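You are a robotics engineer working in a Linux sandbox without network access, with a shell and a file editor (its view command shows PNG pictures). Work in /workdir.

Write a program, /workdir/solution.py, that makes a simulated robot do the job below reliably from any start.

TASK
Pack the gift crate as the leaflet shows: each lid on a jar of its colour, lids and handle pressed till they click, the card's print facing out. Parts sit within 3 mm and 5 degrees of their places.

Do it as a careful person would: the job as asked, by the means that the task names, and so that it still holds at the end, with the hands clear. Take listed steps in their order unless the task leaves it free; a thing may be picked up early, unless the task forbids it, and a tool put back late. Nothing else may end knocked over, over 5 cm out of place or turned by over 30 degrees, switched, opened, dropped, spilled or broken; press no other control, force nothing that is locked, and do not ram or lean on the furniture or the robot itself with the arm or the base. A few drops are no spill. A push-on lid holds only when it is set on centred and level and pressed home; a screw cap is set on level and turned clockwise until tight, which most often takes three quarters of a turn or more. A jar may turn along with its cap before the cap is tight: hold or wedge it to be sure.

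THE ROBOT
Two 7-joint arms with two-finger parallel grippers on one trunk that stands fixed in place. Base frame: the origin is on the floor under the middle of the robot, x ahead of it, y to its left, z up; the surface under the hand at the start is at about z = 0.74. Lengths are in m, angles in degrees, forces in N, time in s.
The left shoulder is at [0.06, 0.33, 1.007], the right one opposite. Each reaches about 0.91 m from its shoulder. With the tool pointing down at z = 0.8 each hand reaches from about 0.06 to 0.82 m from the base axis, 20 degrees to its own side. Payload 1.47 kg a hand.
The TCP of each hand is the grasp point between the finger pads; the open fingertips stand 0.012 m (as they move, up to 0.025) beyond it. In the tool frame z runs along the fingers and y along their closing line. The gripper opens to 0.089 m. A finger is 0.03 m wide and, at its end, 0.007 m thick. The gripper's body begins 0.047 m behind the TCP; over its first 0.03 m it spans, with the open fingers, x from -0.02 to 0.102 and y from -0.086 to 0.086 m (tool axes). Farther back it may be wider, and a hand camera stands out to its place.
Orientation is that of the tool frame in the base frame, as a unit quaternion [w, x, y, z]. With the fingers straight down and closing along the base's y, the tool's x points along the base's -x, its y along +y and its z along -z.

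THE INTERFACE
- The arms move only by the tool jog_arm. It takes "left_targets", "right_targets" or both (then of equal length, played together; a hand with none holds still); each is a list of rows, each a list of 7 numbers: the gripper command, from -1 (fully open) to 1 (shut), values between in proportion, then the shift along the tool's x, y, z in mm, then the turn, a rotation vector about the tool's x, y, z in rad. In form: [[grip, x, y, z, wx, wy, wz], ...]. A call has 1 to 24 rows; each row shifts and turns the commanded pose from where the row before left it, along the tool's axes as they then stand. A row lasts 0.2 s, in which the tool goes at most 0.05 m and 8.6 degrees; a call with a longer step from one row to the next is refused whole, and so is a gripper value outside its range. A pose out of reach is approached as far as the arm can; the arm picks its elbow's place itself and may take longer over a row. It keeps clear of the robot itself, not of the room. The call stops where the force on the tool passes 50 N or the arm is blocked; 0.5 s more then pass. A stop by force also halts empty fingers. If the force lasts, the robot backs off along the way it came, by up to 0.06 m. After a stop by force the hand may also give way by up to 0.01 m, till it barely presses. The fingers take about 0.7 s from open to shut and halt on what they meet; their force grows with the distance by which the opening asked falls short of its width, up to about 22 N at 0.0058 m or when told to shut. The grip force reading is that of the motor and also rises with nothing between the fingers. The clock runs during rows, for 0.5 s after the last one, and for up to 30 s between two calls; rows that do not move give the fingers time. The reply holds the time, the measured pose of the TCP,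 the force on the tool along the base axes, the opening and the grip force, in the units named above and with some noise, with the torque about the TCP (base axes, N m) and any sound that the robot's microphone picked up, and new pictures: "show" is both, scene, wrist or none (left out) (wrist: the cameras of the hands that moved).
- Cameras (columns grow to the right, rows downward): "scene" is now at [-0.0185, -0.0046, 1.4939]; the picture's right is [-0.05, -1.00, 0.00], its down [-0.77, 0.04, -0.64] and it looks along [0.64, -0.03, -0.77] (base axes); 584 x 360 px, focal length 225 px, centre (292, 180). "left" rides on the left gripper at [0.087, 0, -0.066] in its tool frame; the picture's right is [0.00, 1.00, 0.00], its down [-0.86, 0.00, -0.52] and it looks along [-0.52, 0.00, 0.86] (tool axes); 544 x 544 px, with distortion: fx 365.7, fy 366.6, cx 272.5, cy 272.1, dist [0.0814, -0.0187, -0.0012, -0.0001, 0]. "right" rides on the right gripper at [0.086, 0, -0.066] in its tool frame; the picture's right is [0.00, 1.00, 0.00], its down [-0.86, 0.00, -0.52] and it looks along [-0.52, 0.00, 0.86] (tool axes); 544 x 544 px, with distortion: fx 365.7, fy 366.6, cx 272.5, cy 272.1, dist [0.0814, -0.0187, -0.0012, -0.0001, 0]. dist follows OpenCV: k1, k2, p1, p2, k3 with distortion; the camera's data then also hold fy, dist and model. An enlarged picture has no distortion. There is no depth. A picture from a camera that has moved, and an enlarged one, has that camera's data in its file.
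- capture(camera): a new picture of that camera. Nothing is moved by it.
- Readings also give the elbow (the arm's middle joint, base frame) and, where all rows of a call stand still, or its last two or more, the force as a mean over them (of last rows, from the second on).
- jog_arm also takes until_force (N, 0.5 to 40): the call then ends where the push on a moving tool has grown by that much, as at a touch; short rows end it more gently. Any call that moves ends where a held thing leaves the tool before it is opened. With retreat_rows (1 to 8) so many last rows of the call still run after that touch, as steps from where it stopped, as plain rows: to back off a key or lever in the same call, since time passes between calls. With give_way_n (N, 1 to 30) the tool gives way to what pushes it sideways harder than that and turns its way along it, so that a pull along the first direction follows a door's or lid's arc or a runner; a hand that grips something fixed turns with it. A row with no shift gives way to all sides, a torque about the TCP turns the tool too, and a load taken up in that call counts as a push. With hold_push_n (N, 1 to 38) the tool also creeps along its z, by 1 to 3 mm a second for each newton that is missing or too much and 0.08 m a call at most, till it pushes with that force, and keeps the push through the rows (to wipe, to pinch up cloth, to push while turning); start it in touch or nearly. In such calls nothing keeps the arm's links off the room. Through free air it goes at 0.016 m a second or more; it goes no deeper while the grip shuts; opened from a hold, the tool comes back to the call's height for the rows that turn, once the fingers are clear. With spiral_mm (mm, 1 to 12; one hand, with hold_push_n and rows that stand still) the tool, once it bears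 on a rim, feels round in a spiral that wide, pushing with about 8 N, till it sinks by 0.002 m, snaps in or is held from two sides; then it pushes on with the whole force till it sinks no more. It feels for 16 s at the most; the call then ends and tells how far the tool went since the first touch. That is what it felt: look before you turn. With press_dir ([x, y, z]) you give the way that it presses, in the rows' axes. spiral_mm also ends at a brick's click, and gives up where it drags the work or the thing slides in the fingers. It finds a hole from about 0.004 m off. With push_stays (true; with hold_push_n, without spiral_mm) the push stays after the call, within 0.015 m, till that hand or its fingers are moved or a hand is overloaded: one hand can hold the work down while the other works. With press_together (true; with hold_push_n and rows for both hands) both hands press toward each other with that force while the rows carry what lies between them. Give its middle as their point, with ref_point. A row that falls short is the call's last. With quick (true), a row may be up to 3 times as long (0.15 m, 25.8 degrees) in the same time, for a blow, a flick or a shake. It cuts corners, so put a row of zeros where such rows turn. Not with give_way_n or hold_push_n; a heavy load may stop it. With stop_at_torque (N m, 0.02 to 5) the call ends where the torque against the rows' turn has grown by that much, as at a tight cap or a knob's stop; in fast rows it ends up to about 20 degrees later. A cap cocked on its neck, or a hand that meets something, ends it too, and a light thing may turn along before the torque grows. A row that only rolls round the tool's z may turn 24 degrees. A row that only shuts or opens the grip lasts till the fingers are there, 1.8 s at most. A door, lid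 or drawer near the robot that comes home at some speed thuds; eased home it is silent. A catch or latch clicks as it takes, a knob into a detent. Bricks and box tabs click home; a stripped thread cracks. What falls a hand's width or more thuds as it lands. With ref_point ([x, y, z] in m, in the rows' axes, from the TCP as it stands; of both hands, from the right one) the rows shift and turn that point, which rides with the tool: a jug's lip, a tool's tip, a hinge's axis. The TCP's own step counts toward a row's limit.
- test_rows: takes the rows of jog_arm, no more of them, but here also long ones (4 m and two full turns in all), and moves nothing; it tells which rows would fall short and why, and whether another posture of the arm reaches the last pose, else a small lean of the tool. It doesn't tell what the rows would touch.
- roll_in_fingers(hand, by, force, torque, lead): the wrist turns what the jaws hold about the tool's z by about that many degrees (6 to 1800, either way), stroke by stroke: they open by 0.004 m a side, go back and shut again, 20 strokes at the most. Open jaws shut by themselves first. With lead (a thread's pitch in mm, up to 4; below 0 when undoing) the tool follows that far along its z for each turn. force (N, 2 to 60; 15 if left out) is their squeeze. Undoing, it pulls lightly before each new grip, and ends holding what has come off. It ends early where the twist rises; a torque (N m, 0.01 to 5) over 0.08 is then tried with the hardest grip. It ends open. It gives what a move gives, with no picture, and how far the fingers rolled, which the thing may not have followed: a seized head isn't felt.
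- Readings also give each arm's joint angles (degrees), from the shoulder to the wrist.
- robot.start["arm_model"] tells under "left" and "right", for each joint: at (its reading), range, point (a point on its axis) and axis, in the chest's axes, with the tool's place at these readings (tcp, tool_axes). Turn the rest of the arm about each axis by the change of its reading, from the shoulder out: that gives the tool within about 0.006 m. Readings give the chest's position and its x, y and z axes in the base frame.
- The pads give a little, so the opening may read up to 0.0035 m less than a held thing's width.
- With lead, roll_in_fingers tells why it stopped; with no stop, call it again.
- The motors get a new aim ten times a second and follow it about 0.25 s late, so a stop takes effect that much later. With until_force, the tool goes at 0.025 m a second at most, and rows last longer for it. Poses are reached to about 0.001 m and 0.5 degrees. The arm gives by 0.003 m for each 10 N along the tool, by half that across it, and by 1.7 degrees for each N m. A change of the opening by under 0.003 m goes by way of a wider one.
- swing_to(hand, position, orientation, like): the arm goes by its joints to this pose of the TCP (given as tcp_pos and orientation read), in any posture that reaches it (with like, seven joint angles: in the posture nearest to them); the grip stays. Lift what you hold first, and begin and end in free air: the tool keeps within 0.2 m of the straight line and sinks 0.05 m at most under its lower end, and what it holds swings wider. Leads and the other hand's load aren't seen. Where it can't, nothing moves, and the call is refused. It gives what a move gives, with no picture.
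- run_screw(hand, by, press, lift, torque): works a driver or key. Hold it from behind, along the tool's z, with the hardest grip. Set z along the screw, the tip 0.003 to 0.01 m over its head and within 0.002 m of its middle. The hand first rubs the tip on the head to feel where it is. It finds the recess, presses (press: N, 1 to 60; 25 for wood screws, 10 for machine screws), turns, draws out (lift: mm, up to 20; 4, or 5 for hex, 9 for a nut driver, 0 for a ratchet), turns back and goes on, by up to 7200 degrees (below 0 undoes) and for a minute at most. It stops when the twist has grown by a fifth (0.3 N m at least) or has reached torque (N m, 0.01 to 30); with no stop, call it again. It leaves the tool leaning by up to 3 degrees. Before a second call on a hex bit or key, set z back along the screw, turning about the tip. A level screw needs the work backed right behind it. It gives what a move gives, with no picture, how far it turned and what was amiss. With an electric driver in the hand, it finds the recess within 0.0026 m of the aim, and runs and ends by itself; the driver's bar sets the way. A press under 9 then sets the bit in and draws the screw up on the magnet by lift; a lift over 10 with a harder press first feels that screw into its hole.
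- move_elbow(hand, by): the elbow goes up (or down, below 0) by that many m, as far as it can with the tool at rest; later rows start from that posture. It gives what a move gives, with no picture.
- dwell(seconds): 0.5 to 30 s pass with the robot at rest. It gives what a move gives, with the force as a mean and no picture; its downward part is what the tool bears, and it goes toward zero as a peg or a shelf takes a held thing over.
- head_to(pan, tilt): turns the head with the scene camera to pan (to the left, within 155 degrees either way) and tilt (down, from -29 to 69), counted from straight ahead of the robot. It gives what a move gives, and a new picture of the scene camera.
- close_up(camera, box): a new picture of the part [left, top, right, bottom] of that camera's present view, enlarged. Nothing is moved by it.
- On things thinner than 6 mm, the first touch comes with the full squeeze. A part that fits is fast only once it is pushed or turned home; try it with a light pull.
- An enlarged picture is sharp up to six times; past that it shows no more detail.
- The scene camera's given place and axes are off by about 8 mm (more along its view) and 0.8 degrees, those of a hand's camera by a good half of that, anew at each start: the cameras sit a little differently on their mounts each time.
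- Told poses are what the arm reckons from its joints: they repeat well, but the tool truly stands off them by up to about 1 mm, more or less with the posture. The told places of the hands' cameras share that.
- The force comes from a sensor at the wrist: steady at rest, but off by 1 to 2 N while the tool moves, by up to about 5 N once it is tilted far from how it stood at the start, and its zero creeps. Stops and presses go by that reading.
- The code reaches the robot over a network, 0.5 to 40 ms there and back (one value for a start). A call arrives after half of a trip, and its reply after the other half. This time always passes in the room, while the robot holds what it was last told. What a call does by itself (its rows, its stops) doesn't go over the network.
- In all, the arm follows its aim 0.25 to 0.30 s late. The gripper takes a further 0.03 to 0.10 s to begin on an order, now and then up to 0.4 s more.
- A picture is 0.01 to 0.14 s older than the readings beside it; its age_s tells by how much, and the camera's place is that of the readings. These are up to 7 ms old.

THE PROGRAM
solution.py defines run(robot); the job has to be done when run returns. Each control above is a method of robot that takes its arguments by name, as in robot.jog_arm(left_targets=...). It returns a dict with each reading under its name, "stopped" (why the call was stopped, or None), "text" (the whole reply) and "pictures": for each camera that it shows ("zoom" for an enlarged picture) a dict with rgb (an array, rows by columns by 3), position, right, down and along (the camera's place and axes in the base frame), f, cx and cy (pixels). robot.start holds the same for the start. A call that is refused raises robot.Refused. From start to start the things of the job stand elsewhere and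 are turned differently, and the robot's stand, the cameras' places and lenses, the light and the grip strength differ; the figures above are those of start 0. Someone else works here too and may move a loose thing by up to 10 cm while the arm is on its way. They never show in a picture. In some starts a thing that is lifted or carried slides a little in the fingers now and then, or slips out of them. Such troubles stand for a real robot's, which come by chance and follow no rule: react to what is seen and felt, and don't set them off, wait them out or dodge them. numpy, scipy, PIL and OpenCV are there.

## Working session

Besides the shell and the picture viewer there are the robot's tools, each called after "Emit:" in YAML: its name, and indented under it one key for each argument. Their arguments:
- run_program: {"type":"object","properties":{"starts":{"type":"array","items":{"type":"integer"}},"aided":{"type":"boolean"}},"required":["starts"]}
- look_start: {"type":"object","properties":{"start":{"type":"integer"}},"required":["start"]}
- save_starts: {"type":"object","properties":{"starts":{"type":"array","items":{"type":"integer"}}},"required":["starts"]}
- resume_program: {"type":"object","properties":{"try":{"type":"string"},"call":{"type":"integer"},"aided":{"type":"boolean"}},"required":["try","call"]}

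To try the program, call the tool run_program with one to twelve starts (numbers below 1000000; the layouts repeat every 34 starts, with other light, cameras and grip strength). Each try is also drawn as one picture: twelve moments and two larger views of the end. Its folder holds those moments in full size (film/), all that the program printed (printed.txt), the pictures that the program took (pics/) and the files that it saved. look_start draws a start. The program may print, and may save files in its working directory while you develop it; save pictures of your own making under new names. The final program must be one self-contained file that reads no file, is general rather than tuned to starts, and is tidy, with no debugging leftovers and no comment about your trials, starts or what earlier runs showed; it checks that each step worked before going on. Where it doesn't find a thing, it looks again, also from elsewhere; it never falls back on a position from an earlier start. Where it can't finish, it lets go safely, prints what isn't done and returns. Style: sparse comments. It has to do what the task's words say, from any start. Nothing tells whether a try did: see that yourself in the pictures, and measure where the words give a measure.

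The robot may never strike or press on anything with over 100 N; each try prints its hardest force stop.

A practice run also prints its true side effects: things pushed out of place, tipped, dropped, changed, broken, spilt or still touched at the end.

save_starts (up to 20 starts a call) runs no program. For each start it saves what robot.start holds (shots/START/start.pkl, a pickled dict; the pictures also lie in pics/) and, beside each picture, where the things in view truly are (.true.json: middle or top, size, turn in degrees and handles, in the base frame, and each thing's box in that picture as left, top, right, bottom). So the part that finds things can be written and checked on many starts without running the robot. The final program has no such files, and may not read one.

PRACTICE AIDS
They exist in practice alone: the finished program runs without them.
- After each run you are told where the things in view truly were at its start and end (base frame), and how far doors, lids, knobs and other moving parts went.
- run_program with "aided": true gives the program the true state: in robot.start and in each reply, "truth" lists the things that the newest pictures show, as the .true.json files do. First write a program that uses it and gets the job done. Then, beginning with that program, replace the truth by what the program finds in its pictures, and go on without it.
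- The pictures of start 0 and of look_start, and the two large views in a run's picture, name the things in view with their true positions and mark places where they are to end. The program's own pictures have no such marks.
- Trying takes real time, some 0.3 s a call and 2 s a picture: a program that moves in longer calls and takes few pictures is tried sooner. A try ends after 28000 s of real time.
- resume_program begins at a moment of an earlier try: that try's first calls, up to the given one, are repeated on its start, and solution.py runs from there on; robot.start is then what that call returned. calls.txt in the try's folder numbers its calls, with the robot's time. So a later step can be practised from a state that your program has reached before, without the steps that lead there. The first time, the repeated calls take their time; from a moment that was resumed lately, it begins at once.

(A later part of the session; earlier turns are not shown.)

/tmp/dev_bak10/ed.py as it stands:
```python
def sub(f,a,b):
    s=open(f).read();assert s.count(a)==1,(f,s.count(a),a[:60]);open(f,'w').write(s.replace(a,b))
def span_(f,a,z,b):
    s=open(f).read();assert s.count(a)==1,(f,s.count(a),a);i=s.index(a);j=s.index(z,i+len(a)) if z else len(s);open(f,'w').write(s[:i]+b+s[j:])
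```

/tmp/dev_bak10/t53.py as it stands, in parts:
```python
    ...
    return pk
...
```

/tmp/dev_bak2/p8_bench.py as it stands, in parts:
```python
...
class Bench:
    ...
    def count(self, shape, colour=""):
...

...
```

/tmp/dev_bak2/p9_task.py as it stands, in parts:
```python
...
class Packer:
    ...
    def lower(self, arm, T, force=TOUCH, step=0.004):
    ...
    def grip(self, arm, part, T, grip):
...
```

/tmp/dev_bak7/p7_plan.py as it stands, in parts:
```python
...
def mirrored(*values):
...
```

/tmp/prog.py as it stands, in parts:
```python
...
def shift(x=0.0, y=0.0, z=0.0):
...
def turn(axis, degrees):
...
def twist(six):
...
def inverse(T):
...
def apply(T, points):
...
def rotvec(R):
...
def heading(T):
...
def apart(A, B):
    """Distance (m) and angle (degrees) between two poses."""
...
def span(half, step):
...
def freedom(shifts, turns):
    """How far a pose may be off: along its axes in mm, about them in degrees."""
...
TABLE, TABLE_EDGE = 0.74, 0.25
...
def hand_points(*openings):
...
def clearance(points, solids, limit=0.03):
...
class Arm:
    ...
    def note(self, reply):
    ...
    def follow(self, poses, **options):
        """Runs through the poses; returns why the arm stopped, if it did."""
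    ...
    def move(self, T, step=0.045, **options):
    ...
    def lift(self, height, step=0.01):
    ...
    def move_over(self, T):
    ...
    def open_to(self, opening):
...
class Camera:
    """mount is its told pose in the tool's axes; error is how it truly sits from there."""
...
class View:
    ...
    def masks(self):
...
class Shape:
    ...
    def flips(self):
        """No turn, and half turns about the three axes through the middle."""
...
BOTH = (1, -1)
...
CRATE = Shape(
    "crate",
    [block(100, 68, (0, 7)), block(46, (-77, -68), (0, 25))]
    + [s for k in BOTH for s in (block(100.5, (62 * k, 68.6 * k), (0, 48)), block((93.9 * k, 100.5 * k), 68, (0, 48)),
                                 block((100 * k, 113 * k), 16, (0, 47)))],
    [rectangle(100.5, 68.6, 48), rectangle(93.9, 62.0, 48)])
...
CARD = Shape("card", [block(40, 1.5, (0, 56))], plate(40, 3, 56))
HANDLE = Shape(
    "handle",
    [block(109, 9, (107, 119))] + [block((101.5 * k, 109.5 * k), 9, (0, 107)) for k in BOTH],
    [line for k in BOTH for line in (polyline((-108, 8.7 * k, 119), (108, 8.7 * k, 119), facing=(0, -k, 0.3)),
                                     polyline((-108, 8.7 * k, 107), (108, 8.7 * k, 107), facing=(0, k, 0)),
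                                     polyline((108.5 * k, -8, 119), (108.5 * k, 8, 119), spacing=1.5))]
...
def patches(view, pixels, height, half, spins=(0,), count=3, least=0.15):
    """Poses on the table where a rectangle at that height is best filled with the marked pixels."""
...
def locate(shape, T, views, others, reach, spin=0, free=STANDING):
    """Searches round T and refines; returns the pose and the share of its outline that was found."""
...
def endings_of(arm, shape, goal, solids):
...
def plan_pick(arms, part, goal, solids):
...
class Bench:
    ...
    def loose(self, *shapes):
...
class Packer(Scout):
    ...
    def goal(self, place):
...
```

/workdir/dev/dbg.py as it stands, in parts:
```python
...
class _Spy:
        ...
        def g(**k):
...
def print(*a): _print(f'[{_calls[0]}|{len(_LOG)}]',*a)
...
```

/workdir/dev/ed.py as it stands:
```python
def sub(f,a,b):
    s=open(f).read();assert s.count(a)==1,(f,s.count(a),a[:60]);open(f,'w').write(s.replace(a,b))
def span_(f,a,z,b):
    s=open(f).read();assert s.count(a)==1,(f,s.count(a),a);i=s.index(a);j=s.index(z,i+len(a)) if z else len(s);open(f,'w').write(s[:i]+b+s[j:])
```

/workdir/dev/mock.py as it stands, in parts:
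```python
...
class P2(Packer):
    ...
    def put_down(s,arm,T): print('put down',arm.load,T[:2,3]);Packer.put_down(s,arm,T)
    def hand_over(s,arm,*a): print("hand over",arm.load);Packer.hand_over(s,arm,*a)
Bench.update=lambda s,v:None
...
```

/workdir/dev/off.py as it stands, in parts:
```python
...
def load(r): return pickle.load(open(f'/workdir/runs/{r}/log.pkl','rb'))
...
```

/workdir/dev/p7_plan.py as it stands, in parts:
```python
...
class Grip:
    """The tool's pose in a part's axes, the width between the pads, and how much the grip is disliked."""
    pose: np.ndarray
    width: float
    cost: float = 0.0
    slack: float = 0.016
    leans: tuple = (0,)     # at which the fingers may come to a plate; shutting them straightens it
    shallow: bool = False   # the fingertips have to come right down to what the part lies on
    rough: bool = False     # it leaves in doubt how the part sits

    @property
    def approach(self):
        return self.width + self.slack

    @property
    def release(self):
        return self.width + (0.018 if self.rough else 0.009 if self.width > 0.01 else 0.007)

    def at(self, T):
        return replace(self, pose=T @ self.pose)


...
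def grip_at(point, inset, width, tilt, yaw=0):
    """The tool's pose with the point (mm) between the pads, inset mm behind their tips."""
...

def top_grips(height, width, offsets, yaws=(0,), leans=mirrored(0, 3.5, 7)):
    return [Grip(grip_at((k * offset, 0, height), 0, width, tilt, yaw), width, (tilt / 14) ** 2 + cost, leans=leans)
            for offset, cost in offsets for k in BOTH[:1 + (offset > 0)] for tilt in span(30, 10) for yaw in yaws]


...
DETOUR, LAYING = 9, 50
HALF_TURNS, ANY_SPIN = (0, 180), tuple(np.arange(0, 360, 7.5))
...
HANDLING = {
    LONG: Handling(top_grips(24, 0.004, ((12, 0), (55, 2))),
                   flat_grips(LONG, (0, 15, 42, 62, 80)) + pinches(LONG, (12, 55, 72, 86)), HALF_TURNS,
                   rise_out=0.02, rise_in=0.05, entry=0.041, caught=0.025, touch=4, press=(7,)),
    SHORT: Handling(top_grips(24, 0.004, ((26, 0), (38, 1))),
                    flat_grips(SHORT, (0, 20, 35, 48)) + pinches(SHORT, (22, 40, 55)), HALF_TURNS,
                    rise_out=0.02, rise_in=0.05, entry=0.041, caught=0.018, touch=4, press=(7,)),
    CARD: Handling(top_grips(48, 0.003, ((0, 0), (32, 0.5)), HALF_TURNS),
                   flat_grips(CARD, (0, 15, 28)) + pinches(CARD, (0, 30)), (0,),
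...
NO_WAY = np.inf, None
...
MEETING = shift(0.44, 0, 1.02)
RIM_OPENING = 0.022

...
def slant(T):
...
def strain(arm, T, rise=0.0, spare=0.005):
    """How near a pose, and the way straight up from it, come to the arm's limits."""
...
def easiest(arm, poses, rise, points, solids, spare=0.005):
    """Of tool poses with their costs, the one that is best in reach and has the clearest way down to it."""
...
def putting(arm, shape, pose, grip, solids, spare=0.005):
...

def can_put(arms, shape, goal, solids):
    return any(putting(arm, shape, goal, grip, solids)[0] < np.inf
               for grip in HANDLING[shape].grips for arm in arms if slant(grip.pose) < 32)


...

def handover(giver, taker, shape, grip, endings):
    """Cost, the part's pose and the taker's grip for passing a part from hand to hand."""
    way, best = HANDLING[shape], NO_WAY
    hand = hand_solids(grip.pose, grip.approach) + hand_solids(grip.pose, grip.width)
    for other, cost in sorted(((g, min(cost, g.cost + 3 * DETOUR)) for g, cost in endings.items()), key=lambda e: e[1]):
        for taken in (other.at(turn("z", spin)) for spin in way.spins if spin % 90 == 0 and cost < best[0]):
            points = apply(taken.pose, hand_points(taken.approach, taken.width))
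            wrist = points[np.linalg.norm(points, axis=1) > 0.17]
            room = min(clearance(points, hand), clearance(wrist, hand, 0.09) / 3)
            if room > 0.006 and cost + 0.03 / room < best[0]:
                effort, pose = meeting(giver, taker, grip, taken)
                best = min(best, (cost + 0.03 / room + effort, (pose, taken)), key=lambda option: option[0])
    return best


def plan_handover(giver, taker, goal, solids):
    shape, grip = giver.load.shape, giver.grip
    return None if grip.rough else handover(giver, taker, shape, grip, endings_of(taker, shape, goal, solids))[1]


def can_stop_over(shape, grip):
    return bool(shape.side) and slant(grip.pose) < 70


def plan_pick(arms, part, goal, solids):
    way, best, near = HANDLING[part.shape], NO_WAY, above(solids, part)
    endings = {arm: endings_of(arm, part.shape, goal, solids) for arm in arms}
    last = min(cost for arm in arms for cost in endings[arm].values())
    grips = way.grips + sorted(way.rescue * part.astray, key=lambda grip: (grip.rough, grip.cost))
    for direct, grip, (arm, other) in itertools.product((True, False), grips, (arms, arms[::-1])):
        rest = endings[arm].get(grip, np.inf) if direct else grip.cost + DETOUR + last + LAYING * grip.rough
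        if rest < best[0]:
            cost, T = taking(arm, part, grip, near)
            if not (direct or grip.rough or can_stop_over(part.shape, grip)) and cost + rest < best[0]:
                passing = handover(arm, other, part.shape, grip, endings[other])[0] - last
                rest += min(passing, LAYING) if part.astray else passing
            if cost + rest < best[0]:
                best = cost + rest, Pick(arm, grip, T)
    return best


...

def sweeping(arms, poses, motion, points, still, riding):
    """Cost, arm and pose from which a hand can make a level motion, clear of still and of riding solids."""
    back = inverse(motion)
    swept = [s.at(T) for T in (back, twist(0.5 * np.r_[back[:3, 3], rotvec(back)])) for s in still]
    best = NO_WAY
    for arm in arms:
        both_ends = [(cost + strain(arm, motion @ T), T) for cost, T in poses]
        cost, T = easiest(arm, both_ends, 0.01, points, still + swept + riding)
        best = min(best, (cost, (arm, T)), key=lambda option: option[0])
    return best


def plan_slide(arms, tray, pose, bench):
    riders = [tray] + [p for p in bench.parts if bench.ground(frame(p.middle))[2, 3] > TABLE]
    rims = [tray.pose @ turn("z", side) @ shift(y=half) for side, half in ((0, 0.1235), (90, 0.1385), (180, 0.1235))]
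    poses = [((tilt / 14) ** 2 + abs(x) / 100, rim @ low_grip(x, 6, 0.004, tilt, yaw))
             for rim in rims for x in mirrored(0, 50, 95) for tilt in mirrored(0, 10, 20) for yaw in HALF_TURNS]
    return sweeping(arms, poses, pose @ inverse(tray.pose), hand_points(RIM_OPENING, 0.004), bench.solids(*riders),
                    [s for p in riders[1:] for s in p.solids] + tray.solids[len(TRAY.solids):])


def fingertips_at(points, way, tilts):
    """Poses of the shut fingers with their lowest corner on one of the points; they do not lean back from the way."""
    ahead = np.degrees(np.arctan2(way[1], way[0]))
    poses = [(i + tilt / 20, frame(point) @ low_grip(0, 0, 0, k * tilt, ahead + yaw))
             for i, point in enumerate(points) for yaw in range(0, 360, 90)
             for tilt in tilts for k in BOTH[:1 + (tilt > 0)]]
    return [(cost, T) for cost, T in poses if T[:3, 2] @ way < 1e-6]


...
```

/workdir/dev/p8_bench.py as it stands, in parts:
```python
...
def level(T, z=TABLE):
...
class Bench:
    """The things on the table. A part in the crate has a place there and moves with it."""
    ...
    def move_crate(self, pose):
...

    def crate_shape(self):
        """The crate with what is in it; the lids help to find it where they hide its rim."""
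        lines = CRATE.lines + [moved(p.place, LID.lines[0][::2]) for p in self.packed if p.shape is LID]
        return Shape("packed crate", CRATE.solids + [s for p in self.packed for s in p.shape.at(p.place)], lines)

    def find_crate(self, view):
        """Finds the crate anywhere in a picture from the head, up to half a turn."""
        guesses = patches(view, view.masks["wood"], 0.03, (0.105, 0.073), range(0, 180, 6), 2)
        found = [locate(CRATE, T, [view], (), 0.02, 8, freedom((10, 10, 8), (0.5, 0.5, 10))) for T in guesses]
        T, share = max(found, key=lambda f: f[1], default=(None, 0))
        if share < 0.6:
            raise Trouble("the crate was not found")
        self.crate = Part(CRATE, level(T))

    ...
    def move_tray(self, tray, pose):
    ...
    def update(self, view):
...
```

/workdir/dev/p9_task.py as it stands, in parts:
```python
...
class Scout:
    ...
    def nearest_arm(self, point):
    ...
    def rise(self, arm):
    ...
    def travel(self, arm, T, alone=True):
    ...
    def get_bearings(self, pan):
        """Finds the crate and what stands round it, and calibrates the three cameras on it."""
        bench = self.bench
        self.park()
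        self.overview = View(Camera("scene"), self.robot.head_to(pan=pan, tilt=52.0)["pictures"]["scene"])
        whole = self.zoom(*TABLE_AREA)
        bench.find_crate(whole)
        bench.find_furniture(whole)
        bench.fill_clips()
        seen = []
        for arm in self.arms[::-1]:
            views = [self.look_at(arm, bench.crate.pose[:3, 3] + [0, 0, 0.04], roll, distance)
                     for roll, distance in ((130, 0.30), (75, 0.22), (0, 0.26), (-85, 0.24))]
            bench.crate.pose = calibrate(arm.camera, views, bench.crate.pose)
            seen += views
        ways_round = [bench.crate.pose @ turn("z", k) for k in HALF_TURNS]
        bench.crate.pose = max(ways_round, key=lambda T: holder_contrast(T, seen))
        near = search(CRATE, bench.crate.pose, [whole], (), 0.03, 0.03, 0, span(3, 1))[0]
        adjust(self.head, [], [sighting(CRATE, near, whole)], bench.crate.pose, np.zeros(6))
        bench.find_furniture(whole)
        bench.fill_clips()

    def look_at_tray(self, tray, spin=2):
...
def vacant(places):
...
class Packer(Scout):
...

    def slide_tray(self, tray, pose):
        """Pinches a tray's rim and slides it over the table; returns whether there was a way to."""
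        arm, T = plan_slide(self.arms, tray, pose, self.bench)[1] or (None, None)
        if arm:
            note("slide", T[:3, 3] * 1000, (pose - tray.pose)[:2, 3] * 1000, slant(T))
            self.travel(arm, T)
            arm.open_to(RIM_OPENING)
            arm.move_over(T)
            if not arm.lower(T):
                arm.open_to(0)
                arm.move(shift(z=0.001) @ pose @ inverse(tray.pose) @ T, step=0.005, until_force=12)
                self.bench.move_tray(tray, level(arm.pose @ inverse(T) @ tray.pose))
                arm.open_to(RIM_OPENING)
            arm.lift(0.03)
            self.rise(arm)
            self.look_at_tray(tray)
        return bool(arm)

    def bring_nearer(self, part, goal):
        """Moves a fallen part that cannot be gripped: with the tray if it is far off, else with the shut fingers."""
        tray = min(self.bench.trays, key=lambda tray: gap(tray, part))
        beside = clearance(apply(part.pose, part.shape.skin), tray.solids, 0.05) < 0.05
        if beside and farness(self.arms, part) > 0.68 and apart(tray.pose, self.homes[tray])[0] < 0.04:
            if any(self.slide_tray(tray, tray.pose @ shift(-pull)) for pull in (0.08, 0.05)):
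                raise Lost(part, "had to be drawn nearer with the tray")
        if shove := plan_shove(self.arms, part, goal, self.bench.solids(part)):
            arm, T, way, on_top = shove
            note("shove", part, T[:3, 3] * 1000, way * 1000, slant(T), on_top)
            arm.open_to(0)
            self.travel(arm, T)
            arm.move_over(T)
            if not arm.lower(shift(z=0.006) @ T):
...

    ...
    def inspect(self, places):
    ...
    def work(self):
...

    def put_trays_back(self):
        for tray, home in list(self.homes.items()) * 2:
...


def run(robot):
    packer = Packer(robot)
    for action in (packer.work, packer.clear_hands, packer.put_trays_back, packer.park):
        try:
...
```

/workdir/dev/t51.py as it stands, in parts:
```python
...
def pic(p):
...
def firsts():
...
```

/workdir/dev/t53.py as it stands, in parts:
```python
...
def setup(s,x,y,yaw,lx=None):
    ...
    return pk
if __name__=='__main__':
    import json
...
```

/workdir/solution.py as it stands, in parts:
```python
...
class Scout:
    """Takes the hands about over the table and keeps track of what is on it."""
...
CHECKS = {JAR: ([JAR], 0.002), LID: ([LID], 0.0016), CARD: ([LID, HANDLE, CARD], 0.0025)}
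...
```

```bash
cd /workdir/dev; cat > _e.py <<'E'
from ed import *
P,T,B='p7_plan.py','p9_task.py','p8_bench.py'
sub(B,'''        found = [locate(CRATE, T, [view], (), 0.02, 8, freedom((10, 10, 8), (0.5, 0.5, 10))) for T in guesses]
        T, share = max(found, key=lambda f: f[1], default=(None, 0))
''','''        found = [locate(CRATE, shift(x, y) @ T, [view], (), 0.008, 8, freedom((10, 10, 8), (0.5, 0.5, 10)))
                 for T in guesses for x in mirrored(0, 0.016) for y in mirrored(0, 0.016)]
        T, share = max(found, key=lambda f: f[1] - 5 * abs(f[0][2, 3] - TABLE), default=(None, 0))
''')
sub(P,'''def can_put(arms, shape, goal, solids):
    return any(putting(arm, shape, goal, grip, solids)[0] < np.inf
''','''def can_put(arms, shape, goal, solids, spare=0.005):
    return any(putting(arm, shape, goal, grip, solids, spare)[0] < np.inf
''')
sub(P,'''    back = inverse(motion)
    swept = [s.at(T) for T in (back, twist(0.5 * np.r_[back[:3, 3], rotvec(back)])) for s in still]
    best = NO_WAY
    for arm in arms:
        both_ends = [(cost + strain(arm, motion @ T), T) for cost, T in poses]
        cost, T = easiest(arm, both_ends, 0.01, points, still + swept + riding)
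''','''    solids, best = still + swept(still, motion) + riding, NO_WAY
    for arm in arms:
        both_ends = [(cost + strain(arm, motion @ T), T) for cost, T in poses]
        cost, T = easiest(arm, both_ends, 0.01, points, solids)
''')
sub(P,'''def sweeping(''','''def swept(solids, motion):
    """The solids as a thing meets them at the middle and at the end of its motion."""
    back = inverse(motion)
    return [s.at(T) for T in (back, twist(0.5 * np.r_[back[:3, 3], rotvec(back)])) for s in solids]


def sweeping(''')
sub(P,'''def plan_slide(arms, tray, pose, bench):
''','''def plan_tray_slide(arms, tray, pose, bench):
''')
sub(P,'''def fingertips_at(''','''def plan_crate_slide(arms, pose, bench):
    motion, still = pose @ inverse(bench.crate.pose), bench.solids(bench.crate, *bench.packed)
    handle, skin = bench.packed_handle, apply(bench.crate.pose, CRATE.skin)
    if clearance(skin, swept(still, motion)) < min(0.008, clearance(skin, still)) - 0.002:
        return NO_WAY
    poses = [(grip.cost, handle.pose @ turn("z", k) @ grip.pose) for grip in HANDLING[HANDLE].grips for k in HALF_TURNS]
    return sweeping(arms, poses, motion, hand_points(BAR_OPENING, 0.018), still,
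                    [s for p in bench.packed if p is not handle for s in p.solids])


def fingertips_at(''')
sub(P,'RIM_OPENING = 0.022','RIM_OPENING, BAR_OPENING = 0.022, 0.034')
sub(B,'''    def crate_shape(self):''','''    @property
    def packed_handle(self):
        return next((p for p in self.packed if p.shape is HANDLE), None)

    def crate_shape(self):''')
span_(T,'    def slide_tray(self, tray, pose):','    def bring_nearer(','''    def drag(self, arm, T, opening, motion, follow):
        """Pinches a thing at T, slides it over the table, and tells follow how far it has gone."""
        note("drag", T[:3, 3] * 1000, (motion @ T - T)[:2, 3] * 1000, slant(T))
        self.travel(arm, T)
        arm.open_to(opening)
        arm.move_over(T)
        if not arm.lower(T):
            arm.open_to(0)
            arm.move(shift(z=0.001) @ motion @ T, step=0.005, until_force=12)
            follow(arm.pose @ inverse(T))
            arm.open_to(opening)
        arm.lift(0.03)
        self.rise(arm)

    def slide(self, thing, pose):
        """Slides a tray by its rim or the crate by its handle; returns whether there was a way to."""
        bench, motion = self.bench, pose @ inverse(thing.pose)
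        if thing is bench.crate:
            if plan := plan_crate_slide(self.arms, pose, bench)[1]:
                self.drag(*plan, BAR_OPENING, motion, lambda gone: bench.move_crate(level(gone @ thing.pose)))
                self.inspect([])
        elif plan := plan_tray_slide(self.arms, thing, pose, bench)[1]:
            self.drag(*plan, RIM_OPENING, motion, lambda gone: bench.move_tray(thing, level(gone @ thing.pose)))
            self.look_at_tray(thing)
        return bool(plan)

    def draw_crate_nearer(self, place):
        """Slides the crate by the least that brings a place well within reach, unless it is so already."""
        crate, still = self.bench.crate, self.bench.solids(self.bench.crate, *self.bench.parts)
        riding = [s for thing in (crate, *self.bench.packed) for s in thing.solids]

        def reaches(pose, spare):
            solids = still + [s.at(pose @ inverse(crate.pose)) for s in riding]
            return can_put(self.arms, place.shape, pose @ place.pose, solids, spare)

        if not reaches(crate.pose, 0.01):
            self.inspect([])
            self.homes.setdefault(crate, crate.pose)
            moves = itertools.product(np.arange(0, -0.14, -0.015), span(0.045, 0.015), span(30, 10))
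            for x, y, spin in sorted(moves, key=lambda move: np.hypot(*move[:2]) + abs(move[2]) / 500):
                pose = shift(x, y) @ crate.pose @ turn("z", spin)
                if reaches(pose, 0.02) and self.slide(crate, pose):
                    return

''')
sub(T,'self.slide_tray(tray, tray.pose @ shift(-pull))','self.slide(tray, tray.pose @ shift(-pull))')
sub(T,'''        bench = self.bench
        pairs = [''','''        bench = self.bench
        if bench.packed_handle:
            self.draw_crate_nearer(places[0])
        pairs = [''')
span_(T,'    def put_trays_back(self):','\n\ndef run(','''    def put_back(self):
        for thing, home in list(self.homes.items()) * 2:
            if np.greater(apart(thing.pose, home), (0.03, 15)).any():
                self.slide(thing, home)
''')
sub(T,'packer.put_trays_back','packer.put_back')
E
python _e.py; grep -n "slide_tray\|plan_slide\|put_trays_back" *.py | head; cat > t55.py <<'E'
from t53 import *
import io,contextlib
def card_job(s,x,y,yaw):
    pk=setup(s,x,y,yaw);B=pk.bench;sk=apply(B.crate.pose,CRATE.skin)
    if clearance(sk,B.solids(B.crate,*B.parts))<.003: return None
    c0=B.crate.pose;out=io.StringIO();t=time.time();log=[]
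    D=pk.drag
    def drag(arm,T,o,m,f): log.append((arm.side,np.round((m@B.crate.pose-B.crate.pose)[:2,3]*1000).tolist(),round(heading(m))));pk.robot.hold[arm.side]=.018;D(arm,T,o,m,f)
    pk.drag=drag
    with contextlib.redirect_stdout(out):
        try: pk.work();pk.put_back();ok=not vacant(pk.places)
        except Trouble as e: ok=False;print(e)
    o=out.getvalue()
    return ok,o.count('hand over'),[l for l in o.splitlines() if 'Trying' in l][:1],log,round(time.time()-t)
if __name__=='__main__':
    print(card_job(4,.664,.033,101))
E
python t55.py; python t52.py | tail -0; cat > t52.py <<'E'
from t51 import *
seen=set()
for p in firsts():
    s=p.split('/')[-3].split('start')[1]
    if s not in seen:
        seen.add(s);B=Bench([]);v=View(Camera('scene'),pic(p));B.find_crate(v)
        old=max((locate(CRATE, T, [v], (), 0.02, 8, freedom((10, 10, 8), (0.5, 0.5, 10))) for T in patches(v, v.masks["wood"], 0.03, (0.105, 0.073), range(0, 180, 6), 2)),key=lambda f:f[1])[0]
        d=np.round((B.crate.pose-old)[:2,3]*1000)
        if np.abs(d).max()>2: print(s,B.crate.pose[:2,3],d)
E
python t52.py
```

```text
_e.py:32:sub(P,'''def plan_slide(arms, tray, pose, bench):
_e.py:52:span_(T,'    def slide_tray(self, tray, pose):','    def bring_nearer(','''    def drag(self, arm, T, opening, motion, follow):
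_e.py:97:sub(T,'self.slide_tray(tray, tray.pose @ shift(-pull))','self.slide(tray, tray.pose @ shift(-pull))')
_e.py:103:span_(T,'    def put_trays_back(self):','\n\ndef run(','''    def put_back(self):
_e.py:108:sub(T,'packer.put_trays_back','packer.put_back')
t24.py:32:            t0=time.time();tray=min(B.trays,key=lambda t:gap(t,part));c,sl=plan_slide(pk.arms,tray,tray.pose@shift(-.08),B)
(False, 10, [], [('left', [-30.0, 0.0], 0)], 58)
17 [ 0.4825 -0.1108] [ 7. -1.]
69 [ 0.6254 -0.1793] [ 4. -1.]
82 [ 0.7249 -0.1633] [ 8. -1.]
113 [ 0.6166 -0.0709] [-8. -6.]
68 [ 0.5866 -0.0477] [-25.   5.]
29 [0.6604 0.0208] [21.  4.]
```

```bash
cd /workdir/dev; cat > t56.py <<'E'
from t53 import *
def desc(g): 
    return f"x{g.pose[0,3]*1000:.0f} z{g.pose[2,3]*1000:.0f} lean{np.degrees(np.arctan2(-g.pose[0,2],-g.pose[2,2])):.0f} cam{np.sign(g.pose[1,1]):.0f}"
class P3(P2):
    def hand_over(s,arm,pose,g): print("hand over",arm.side,desc(arm.grip),'->',desc(g));Packer.hand_over(s,arm,pose,g)
if __name__=='__main__':
  for a in [(4,.634,.033,101),(4,.617,.046,170),(50,.716,.101,-126),(4,.615,.07,-1)]:
    print(a);pk=setup(*a);pk.__class__=P3;B=pk.bench;goal=pk.goal(pk.places[-1]);card=B.loose(CARD)[0];so=B.solids(card)
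    for a in pk.arms:
        print(a.side,'end',[(desc(g),float(round(c,1))) for g,c in endings_of(a,CARD,goal,so).items() if c<np.inf])
    c,p=plan_pick(pk.arms,card,goal,so);print(c,p and (p.arm.side,desc(p.grip)))
    try: pk.work()
    except Trouble as e: print(e)
E
python t56.py; for s in 22 23 25; do echo $s; ls ../runs/033_start$s/pics/*.png | xargs -n1 basename | sort -n | tail -22 | tr '\n' ' '; done
```

```text
(4, 0.634, 0.033, 101)
left end [('x32 z73 lean-0 cam1', 4.0), ('x32 z73 lean0 cam-1', 5.4)]
right end []
48.46887815576898 ('right', 'x40 z71 lean20 cam-1')
hand over right x40 z71 lean20 cam-1 -> x-40 z71 lean-20 cam1
hand over left x-40 z71 lean-20 cam1 -> x40 z71 lean20 cam-1
hand over right x40 z71 lean20 cam-1 -> x-40 z71 lean-20 cam1
hand over left x-40 z71 lean-20 cam1 -> x40 z71 lean20 cam-1
hand over right x40 z71 lean20 cam-1 -> x-40 z71 lean-20 cam1
hand over left x-40 z71 lean-20 cam1 -> x40 z71 lean20 cam-1
hand over right x40 z71 lean20 cam-1 -> x-40 z71 lean-20 cam1
hand over left x-40 z71 lean-20 cam1 -> x40 z71 lean20 cam-1
hand over right x40 z71 lean20 cam-1 -> x-40 z71 lean-20 cam1
hand over left x-40 z71 lean-20 cam1 -> x40 z71 lean20 cam-1
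too many tries
(4, 0.617, 0.046, 170)
left end [('x32 z73 lean-0 cam1', 3.9), ('x-32 z73 lean-0 cam1', 3.9)]
right end [('x32 z73 lean-0 cam1', 5.5), ('x32 z73 lean0 cam-1', 5.8)]
5.868234806094116 ('right', 'x32 z73 lean-0 cam1')
  show: clearance 0.074 [  0.48 128.61] [ 0.42 33.46]
(50, 0.716, 0.101, -126)
left end [('x32 z73 lean-0 cam1', 4.2), ('x32 z73 lean0 cam-1', 4.0), ('x-32 z73 lean-0 cam1', 4.2), ('x-32 z73 lean0 cam-1', 4.0)]
right end []
51.52094357052077 ('right', 'x40 z71 lean20 cam-1')
hand over right x40 z71 lean20 cam-1 -> x-40 z71 lean-20 cam1
hand over left x-40 z71 lean-20 cam1 -> x40 z71 lean20 cam-1
hand over right x40 z71 lean20 cam-1 -> x-40 z71 lean-20 cam1
hand over left x-40 z71 lean-20 cam1 -> x40 z71 lean20 cam-1
hand over right x40 z71 lean20 cam-1 -> x-40 z71 lean-20 cam1
hand over left x-40 z71 lean-20 cam1 -> x40 z71 lean20 cam-1
hand over right x40 z71 lean20 cam-1 -> x-40 z71 lean-20 cam1
hand over left x-40 z71 lean-20 cam1 -> x40 z71 lean20 cam-1
hand over right x40 z71 lean20 cam-1 -> x-40 z71 lean-20 cam1
hand over left x-40 z71 lean-20 cam1 -> x40 z71 lean20 cam-1
too many tries
(4, 0.615, 0.07, -1)
left end [('x32 z73 lean0 cam-1', 4.0), ('x-32 z73 lean0 cam-1', 4.0)]
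right end [('x32 z73 lean0 cam-1', 4.0), ('x-32 z73 lean-0 cam1', 5.0), ('x-32 z73 lean0 cam-1', 4.0)]
5.141309306845997 ('right', 'x32 z73 lean0 cam-1')
  show: clearance 0.074 [  0.48 128.61] [   0.42 -146.54]
22
835_right.png 844_right.png 860_right.png 868_right.png 877_right.png 891_right.png 895_right.png 899_right.png 914_left.png 941_right.png 961_right.png 965_right.png 969_right.png 974_right.png 998_left.png 1006_right.png 1024_right.png 1041_left.png 1049_right.png 1074_right.png 1079_right.png 1083_right.png 23
825_left.png 834_right.png 855_left.png 863_right.png 882_right.png 908_right.png 929_zoom.png 934_left.png 938_left.png 942_left.png 948_zoom.png 949_zoom.png 950_zoom.png 951_zoom.png 956_right.png 965_right.png 982_right.png 1005_right.png 1014_left.png 1038_left.png 1042_left.png 1046_left.png 25
620_right.png 637_left.png 647_left.png 661_left.png 683_right.png 690_right.png 704_right.png 722_right.png 733_right.png 742_right.png 763_left.png 768_left.png 772_left.png 781_right.png 800_left.png 809_right.png 827_right.png 846_left.png 855_right.png 882_left.png 886_left.png 891_left.png 
```

```bash
cd /workdir/dev; cat > _e.py <<'E'
from ed import *
P,T,B='p7_plan.py','p9_task.py','p8_bench.py'
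sub(P,'''def top_grips(height, width, offsets, yaws=(0,), leans=mirrored(0, 3.5, 7)):
    return [Grip(grip_at((k * offset, 0, height), 0, width, tilt, yaw), width, (tilt / 14) ** 2 + cost, leans=leans)
            for offset, cost in offsets for k in BOTH[:1 + (offset > 0)] for tilt in span(30, 10) for yaw in yaws]
''','''def top_grips(height, width, offsets, yaws=(0,), leans=mirrored(0, 3.5, 7), tilts=span(30, 10)):
    return [Grip(grip_at((k * offset, 0, height), 0, width, tilt, yaw), width, (tilt / 14) ** 2 + cost, leans=leans)
            for offset, cost in offsets for k in BOTH[:1 + (offset > 0)] for tilt in tilts for yaw in yaws]
''')
sub(P,'((0, 0), (32, 0.5)), HALF_TURNS),','((0, 0), (32, 0.5)), HALF_TURNS, tilts=span(40, 10)),')
sub(P,'''def handover(giver, taker, shape, grip, endings):
    """Cost, the part's pose and the taker's grip for passing a part from hand to hand."""
''','''def handover(giver, taker, shape, grip, endings, detour=np.inf):
    """Cost, the part's pose and the taker's grip for one pass; a grip that is no use at the goal costs the detour."""
''')
sub(P,'min(cost, g.cost + 3 * DETOUR))','min(cost, g.cost + detour))')
sub(P,'handover(arm, other, part.shape, grip, endings[other])[0] - last','handover(arm, other, part.shape, grip, endings[other], 3 * DETOUR)[0] - last')
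span_(P,'def plan_handover(','def can_stop_over','''def plan_handover(giver, taker, goal, solids):
    """The next pass; where one pass gives no grip that is of use at the goal, it looks two passes further."""
    shape, grip = giver.load.shape, giver.grip
    if grip.rough:
        return None
    costs = {arm: endings_of(arm, shape, goal, solids) for arm in (giver, taker)}
    if not shape.side and not handover(giver, taker, shape, grip, costs[taker])[1]:
        interim = [g.at(flip) for g in HANDLING[shape].grips if 25 < slant(g.pose) < 35
                   for flip in shape.flips[:1 + (shape is CARD)]]
        for arm, other in ((giver, taker), (taker, giver)):
            costs[arm].update({g: DETOUR + handover(arm, other, shape, g, costs[other])[0] for g in interim})
    return handover(giver, taker, shape, grip, costs[taker], 12 * DETOUR)[1]


''')
E
python _e.py; time python t56.py
```

```text
(4, 0.634, 0.033, 101)
left end [('x32 z73 lean-0 cam1', 4.0), ('x32 z73 lean0 cam-1', 5.4)]
right end []
48.46887815576898 ('right', 'x40 z71 lean20 cam-1')
hand over right x40 z71 lean20 cam-1 -> x44 z-13 lean150 cam1
hand over left x44 z-13 lean150 cam1 -> x-44 z-13 lean-150 cam1
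hand over right x-44 z-13 lean-150 cam1 -> x32 z73 lean-0 cam1
  show: clearance 0.081 [  0.48 128.61] [   0.46 -139.5 ]
(4, 0.617, 0.046, 170)
left end [('x32 z73 lean-0 cam1', 3.9), ('x-32 z73 lean-0 cam1', 3.9)]
right end [('x32 z73 lean-0 cam1', 5.5), ('x32 z73 lean0 cam-1', 5.8)]
5.868234806094116 ('right', 'x32 z73 lean-0 cam1')
  show: clearance 0.074 [  0.48 128.61] [ 0.42 33.46]
(50, 0.716, 0.101, -126)
left end [('x32 z73 lean-0 cam1', 4.2), ('x32 z73 lean0 cam-1', 4.0), ('x-32 z73 lean-0 cam1', 4.2), ('x-32 z73 lean0 cam-1', 4.0)]
right end []
33.96064221709562 ('right', 'x48 z67 lean40 cam-1')
hand over right x48 z67 lean40 cam-1 -> x-32 z73 lean-0 cam1
  show: clearance 0.074 [  0.48 128.61] [   0.42 -146.54]
(4, 0.615, 0.07, -1)
left end [('x32 z73 lean0 cam-1', 4.0), ('x-32 z73 lean0 cam-1', 4.0)]
right end [('x32 z73 lean0 cam-1', 4.0), ('x-32 z73 lean-0 cam1', 5.0), ('x-32 z73 lean0 cam-1', 4.0)]
5.141309306845997 ('right', 'x32 z73 lean0 cam-1')
  show: clearance 0.074 [  0.48 128.61] [   0.42 -146.54]
real	3m8.962s
user	3m8.507s
sys	0m0.101s
```

```bash
cd /workdir/dev; cat > _e.py <<'E'
from ed import *
P,T,B='p7_plan.py','p9_task.py','p8_bench.py'
span_(T,'    def draw_crate_nearer(self, place):','    def bring_nearer(','''    def draw_crate_nearer(self, place, part):
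        """If no hand reaches a place well, slides the crate by the least that lets one, best the one by the part."""
        crate, still = self.bench.crate, self.bench.solids(self.bench.crate, *self.bench.parts)

        def reaches(arms, pose, spare):
            riding = CRATE.at(pose) + [s for p in self.bench.packed for s in p.shape.at(pose @ p.place)]
            return can_put(arms, place.shape, pose @ place.pose, still + riding, spare)

        if not reaches(self.arms, crate.pose, 0.01):
            self.inspect([])
            self.homes.setdefault(crate, crate.pose)
            moves = sorted(itertools.product(np.arange(0, -0.14, -0.015), span(0.045, 0.015), span(30, 10)),
                           key=lambda move: np.hypot(*move[:2]) + abs(move[2]) / 500)
            for arms, (x, y, spin) in itertools.product(([self.nearest_arm(part.middle)], self.arms), moves):
                pose = shift(x, y) @ crate.pose @ turn("z", spin)
                if self.bench.lets_crate_pass(pose) and reaches(arms, pose, 0.015) and self.slide(crate, pose):
                    return

''')
sub(T,'''        if bench.packed_handle:
            self.draw_crate_nearer(places[0])
''','''        for part in bench.loose(places[0].shape)[:bool(bench.packed_handle)]:
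            self.draw_crate_nearer(places[0], part)
''')
sub(P,'''    motion, still = pose @ inverse(bench.crate.pose), bench.solids(bench.crate, *bench.packed)
    handle, skin = bench.packed_handle, apply(bench.crate.pose, CRATE.skin)
    if clearance(skin, swept(still, motion)) < min(0.008, clearance(skin, still)) - 0.002:
        return NO_WAY
    poses = [(grip.cost, handle.pose @ turn("z", k) @ grip.pose) for grip in HANDLING[HANDLE].grips for k in HALF_TURNS]
    return sweeping(arms, poses, motion, hand_points(BAR_OPENING, 0.018), still,
                    [s for p in bench.packed if p is not handle for s in p.solids])
''','''    handle = bench.packed_handle
    poses = [(grip.cost, handle.pose @ turn("z", k) @ grip.pose) for grip in HANDLING[HANDLE].grips for k in HALF_TURNS]
    return sweeping(arms, poses, pose @ inverse(bench.crate.pose), hand_points(BAR_OPENING, 0.018),
                    bench.solids(bench.crate, *bench.packed), [s for p in bench.packed if p is not handle for s in p.solids])
''')
E
echo; git diff 2>/dev/null | head -0
```

```text
(no output)
```

```bash
cd /workdir/dev; cat > _e.py <<'E'
from ed import *
P,T,B='p7_plan.py','p9_task.py','p8_bench.py'
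span_(T,'    def draw_crate_nearer(self, place):','    def bring_nearer(','''    def draw_crate_nearer(self, place, part):
        """If no hand reaches the place well, slides the crate till one does, if possible the one near the part."""
        crate, still = self.bench.crate, self.bench.solids(self.bench.crate, *self.bench.parts)

        def reaches(arms, pose, spare):
            riding = CRATE.at(pose) + [s for p in self.bench.packed for s in p.shape.at(pose @ p.place)]
            return can_put(arms, place.shape, pose @ place.pose, still + riding, spare)

        if not reaches(self.arms, crate.pose, 0.01):
            self.inspect([])
            self.homes.setdefault(crate, crate.pose)
            moves = sorted(itertools.product(np.arange(0, -0.14, -0.015), span(0.045, 0.015), span(30, 10)),
                           key=lambda move: np.hypot(*move[:2]) + abs(move[2]) / 500)
            for arms, (x, y, spin) in itertools.product(([self.nearest_arm(part.middle)], self.arms), moves):
                pose = shift(x, y) @ crate.pose @ turn("z", spin)
                if reaches(arms, pose, 0.015) and self.slide(crate, pose):
                    return

''')
sub(T,'''        if bench.packed_handle:
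            self.draw_crate_nearer(places[0])
''','''        if places[0].shape is CARD and bench.loose(CARD):
            self.draw_crate_nearer(places[0], *bench.loose(CARD))
''')
span_(B,'    @property\n    def packed_handle','    def crate_shape','')
span_(P,'def plan_crate_slide(','def fingertips_at','''def plan_crate_slide(arms, pose, bench):
    motion, still = pose @ inverse(bench.crate.pose), bench.solids(bench.crate, *bench.packed)
    skin = apply(bench.crate.pose, CRATE.skin)
    if clearance(skin, swept(still, motion)) < min(0.008, clearance(skin, still)) - 0.002:
        return NO_WAY
    poses = [(grip.cost, p.pose @ turn("z", k) @ grip.pose)
             for p in bench.packed if p.shape is HANDLE for grip in HANDLING[HANDLE].grips for k in HALF_TURNS]
    return sweeping(arms, poses, motion, hand_points(BAR_OPENING, 0.018), still,
                    [s for p in bench.packed if p.shape is not HANDLE for s in p.solids])


''')
E
python _e.py; time python t55.py; grep -n "def span" -A4 p0_head.py
```

```text
(True, 0, [], [('left', [-75.0, 0.0], 0), ('left', [75.0, -0.0], 0)], 8)
68:def span(half, step):
69-    n = int(round(half / step))
70-    return np.arange(-n, n + 1) * step
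71-
72-
real	0m8.554s
user	0m8.632s
sys	0m0.060s
```

```bash
cd /workdir/dev; cat build.sh; cat dbg.py | head -70; cat > cardtest.py <<'E'


_ls=leaflet_steps
def leaflet_steps(): return _ls()[-1:]
CHECKS[CARD]=([CARD],0.0025)
_put=putting
def putting(arm,shape,pose,grip,solids,spare=0.005):
    if shape is CARD and (arm.side=='right' or slant(grip.pose)>8 or abs(grip.pose[0,3])<.02): return NO_WAY
    return _put(arm,shape,pose,grip,solids,spare)
_run=run
def run(robot):
    mode=int(robot.start['pictures']['scene']['rgb'].sum())%2
    print('MODE',mode)
    if mode: HANDLING[CARD].grips[:]=[g for g in HANDLING[CARD].grips if slant(g.pose)<35]
    _run(robot)
Scout.survey=lambda s,*a,_f=Scout.survey:_f(s,*a)
E
./build.sh dbg cardtest.py; tail -30 ../solution.py | head -14
```

```text
#!/bin/sh
# dbg [extra]: debug build; no argument: clean build (lines that start with note( are left out)
cd /workdir/dev
if [ "$1" = dbg ]; then cat p[0-9]_*.py dbg.py $2 > ../solution.py; else cat p[0-9]_*.py | grep -v '^ *note(' > ../solution.py; fi
python -m py_compile ../solution.py && wc -l ../solution.py


# ---- dev only
import pickle, time, traceback
_LOG=[];_calls=[0]
class _Spy:
    def __init__(s,r): s._r=r;s.start=r.start;s.Refused=r.Refused;s.last=None
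    def __getattr__(s,n):
        f=getattr(s._r,n)
        def g(**k):
            r=f(**k);_calls[0]+=1;s.last=r;_TRACE.append((_calls[0],n,k,{a:b for a,b in r.items() if a not in('pictures','truth')}))
            if 'left the tool' in str(r.get('stopped')):
                h='left' if 'left hand' in r['stopped'] else 'right';print('  SLIP',r['t'],'taken at',_taken[0],'now',r[h+'_tcp_pos'],'in',[f.name for f in traceback.extract_stack()[-6:-2]])
            elif (r.get('stopped') and 'changed by as much' not in r['stopped']) or r.get('heard','snap')!='snap': print(f'    {n} t={r["t"]}',str(r.get('stopped'))[:110],r.get('heard',''))
            return r
        return g
_print=print
_NOTES=[];_TRACE=[]
def note(tag,*a):
    t=f'[{_calls[0]}|{len(_LOG)}] {tag} '+' '.join(str(np.round(x,2 if isinstance(x,float) and abs(x)<=1 else 1)) if isinstance(x,(float,np.ndarray)) else str(x) for x in a);_NOTES.append(t)
    if {'TRUE':lambda:np.abs(a[1]).max()>6,'confirm':lambda:a[1]<.62 or np.abs(a[2]).max()>6,'take':lambda:abs(a[1])>1,'crate':lambda:a[0]<.65,'packed':lambda:a[1]<.55,'pressed':lambda:a[1]>1,'press':lambda:a[3]>12 or a[1]>3,'inspect':lambda:np.abs(a).max()>1.6,
        'load':lambda:a[1]<.65 or np.abs(a[2]).max()>3 or a[3]>2}.get(tag,lambda:True)(): _print(t)
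_taken=[0];_take=Packer.take
def _take2(self,part,pick):
    r=_take(self,part,pick);_taken[0]=(pick.arm.readings['t'],pick.arm.readings[pick.arm.side+'_tcp_pos']);return r
Packer.take=_take2
_again=Scout.look_again
def _again2(self,lost):
    try: _again(self,lost)
    finally:
        tr=self.robot.last.get('truth') or []
        m=[(s.name,c) for s,c in self.bench.missing()];o=[(t["name"],t["centre"],t["tilt"]) for t in tr if t["tilt"]>5]
        if m or o: print("  missing",m,o)
Scout.look_again=_again2
for _n in ('hand_over','put_down','straighten'):
    def _w(self,*a,_f=getattr(Packer,_n),_n=_n): print(_n,a[0].load if _n!='straighten' else a[0]);return _f(self,*a)
    setattr(Packer,_n,_w)
def print(*a): _print(f'[{_calls[0]}|{len(_LOG)}]',*a)
_look=Scout.look
def _look2(self,arm,wide=True):
    v=_look(self,arm,wide);r=self.robot.last
    _LOG.append(dict(call=_calls[0],tag=traceback.extract_stack()[-2].name+('' if wide else '_close'),side=arm.side,pic=r['pictures'][arm.side],tool=arm.pose,opening=arm.opening,mount=arm.camera.mount,error=arm.camera.error.copy(),white=arm.camera.white,
        load=arm.load and (arm.load.shape.name,arm.load.colour),grasp=arm.grip and inverse(arm.grip.pose),other=(lambda o:o.load and (o.load.shape.name,o.pose,o.grip.pose,o.opening))(self.other(arm)),truth=r.get('truth'),joints=arm.readings[arm.side+'_joint angles'],crate=self.bench.crate.pose,parts=[(p.shape.name,p.colour,p.pose,p.place) for p in self.bench.parts+self.bench.trays+self.bench.furniture]))
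    if arm.load and r.get('truth'):
        T=arm.load_pose;sh=arm.load.shape;c=apply(T,[0,0,{JAR:.0425,LID:.006,CARD:.028}.get(sh,.02)])
        for t in r['truth']:
            d=(np.array(t['centre'])-c)@arm.pose[:3,:3]*1000
            if sh.name.split()[-1] in t['name'].split() and 3.5<np.linalg.norm(d)<40: note('TRUE',arm.load,d,t['tilt'])
    return v
Scout.look=_look2
def _final(spy):
    r=spy.capture(camera='scene');tr=r.get('truth')
    if not tr: return
    c=[t for t in tr if 'crate' in t['name']][0];C=frame((*c['centre'][:2],TABLE))@turn('z',c['yaw'])@shift(0,.0036,0);out=[];worst=0
    goals={'long':[(0,0,27)],'short':[(32,0,27),(-32,0,27)],'chilli':[(-64,32,49.5),(-64,-32,49.5)],'celery':[(0,32,49.5),(0,-32,49.5)],'cheese':[(64,32,49.5),(64,-32,49.5)],
      'red':[(-64,32,89),(-64,-32,89)],'green':[(0,32,89),(0,-32,89)],'yellow':[(64,32,89),(64,-32,89)],'card':[(0,-71.1,40)]}
    for t in tr:
        g=[goals[w] for w in t['name'].split() if w in goals]
        if g:
            d=min((apply(inverse(C),t['centre'])*1000-x for x in g[0]),key=np.linalg.norm);worst=max(worst,np.linalg.norm(d))
            if np.linalg.norm(d)>2.4 or t['tilt']>2: out.append(f"{t['name']} {d.round(0)} tilt {t['tilt']}")
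    print('FINAL',len(tr),f'worst {worst:.1f}',out if len(out)<5 else f'{len(out)} out')
_run=run
def run(robot):
    t=time.process_time()
    spy=_Spy(robot)
    try: _run(spy)
    except Exception: print(traceback.format_exc()[-500:])
    try: _final(spy)
    except Exception: print(traceback.format_exc()[-300:])
2446 ../solution.py
        if g:
            d=min((apply(inverse(C),t['centre'])*1000-x for x in g[0]),key=np.linalg.norm);worst=max(worst,np.linalg.norm(d))
            if np.linalg.norm(d)>2.4 or t['tilt']>2: out.append(f"{t['name']} {d.round(0)} tilt {t['tilt']}")
    print('FINAL',len(tr),f'worst {worst:.1f}',out if len(out)<5 else f'{len(out)} out')
_run=run
def run(robot):
    t=time.process_time()
    spy=_Spy(robot)
    try: _run(spy)
    except Exception: print(traceback.format_exc()[-500:])
    try: _final(spy)
    except Exception: print(traceback.format_exc()[-300:])
    print(f'calls {_calls[0]} cpu {time.process_time()-t:.0f}')
    pickle.dump(_LOG,open('log.pkl','wb'));pickle.dump(_TRACE,open('trace.pkl','wb'));open('notes.txt','w').write('\n'.join(_NOTES))
```

```bash
cd /workdir/dev; cat > cardtest.py <<'E'


_ls=leaflet_steps;_put=putting;_run3=run
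def _put2(arm,shape,pose,grip,solids,spare=0.005):
    if shape is CARD and (arm.side=='right' or slant(grip.pose)>8 or abs(grip.pose[0,3])<.02): return NO_WAY
    return _put(arm,shape,pose,grip,solids,spare)
def run(robot):
    global leaflet_steps,putting
    if not any('crate' in t['name'] and 95<t['yaw']<107 for t in robot.start['truth']):
        leaflet_steps=lambda:_ls()[-1:];putting=_put2;CHECKS[CARD]=([CARD],0.0025)
        mode=int(robot.start['pictures']['scene']['rgb'].sum())%2
        print('MODE',mode)
        if mode: HANDLING[CARD].grips[:]=[g for g in HANDLING[CARD].grips if slant(g.pose)<35]
    _run3(robot)
E
./build.sh dbg cardtest.py
```

```text
2444 ../solution.py
```

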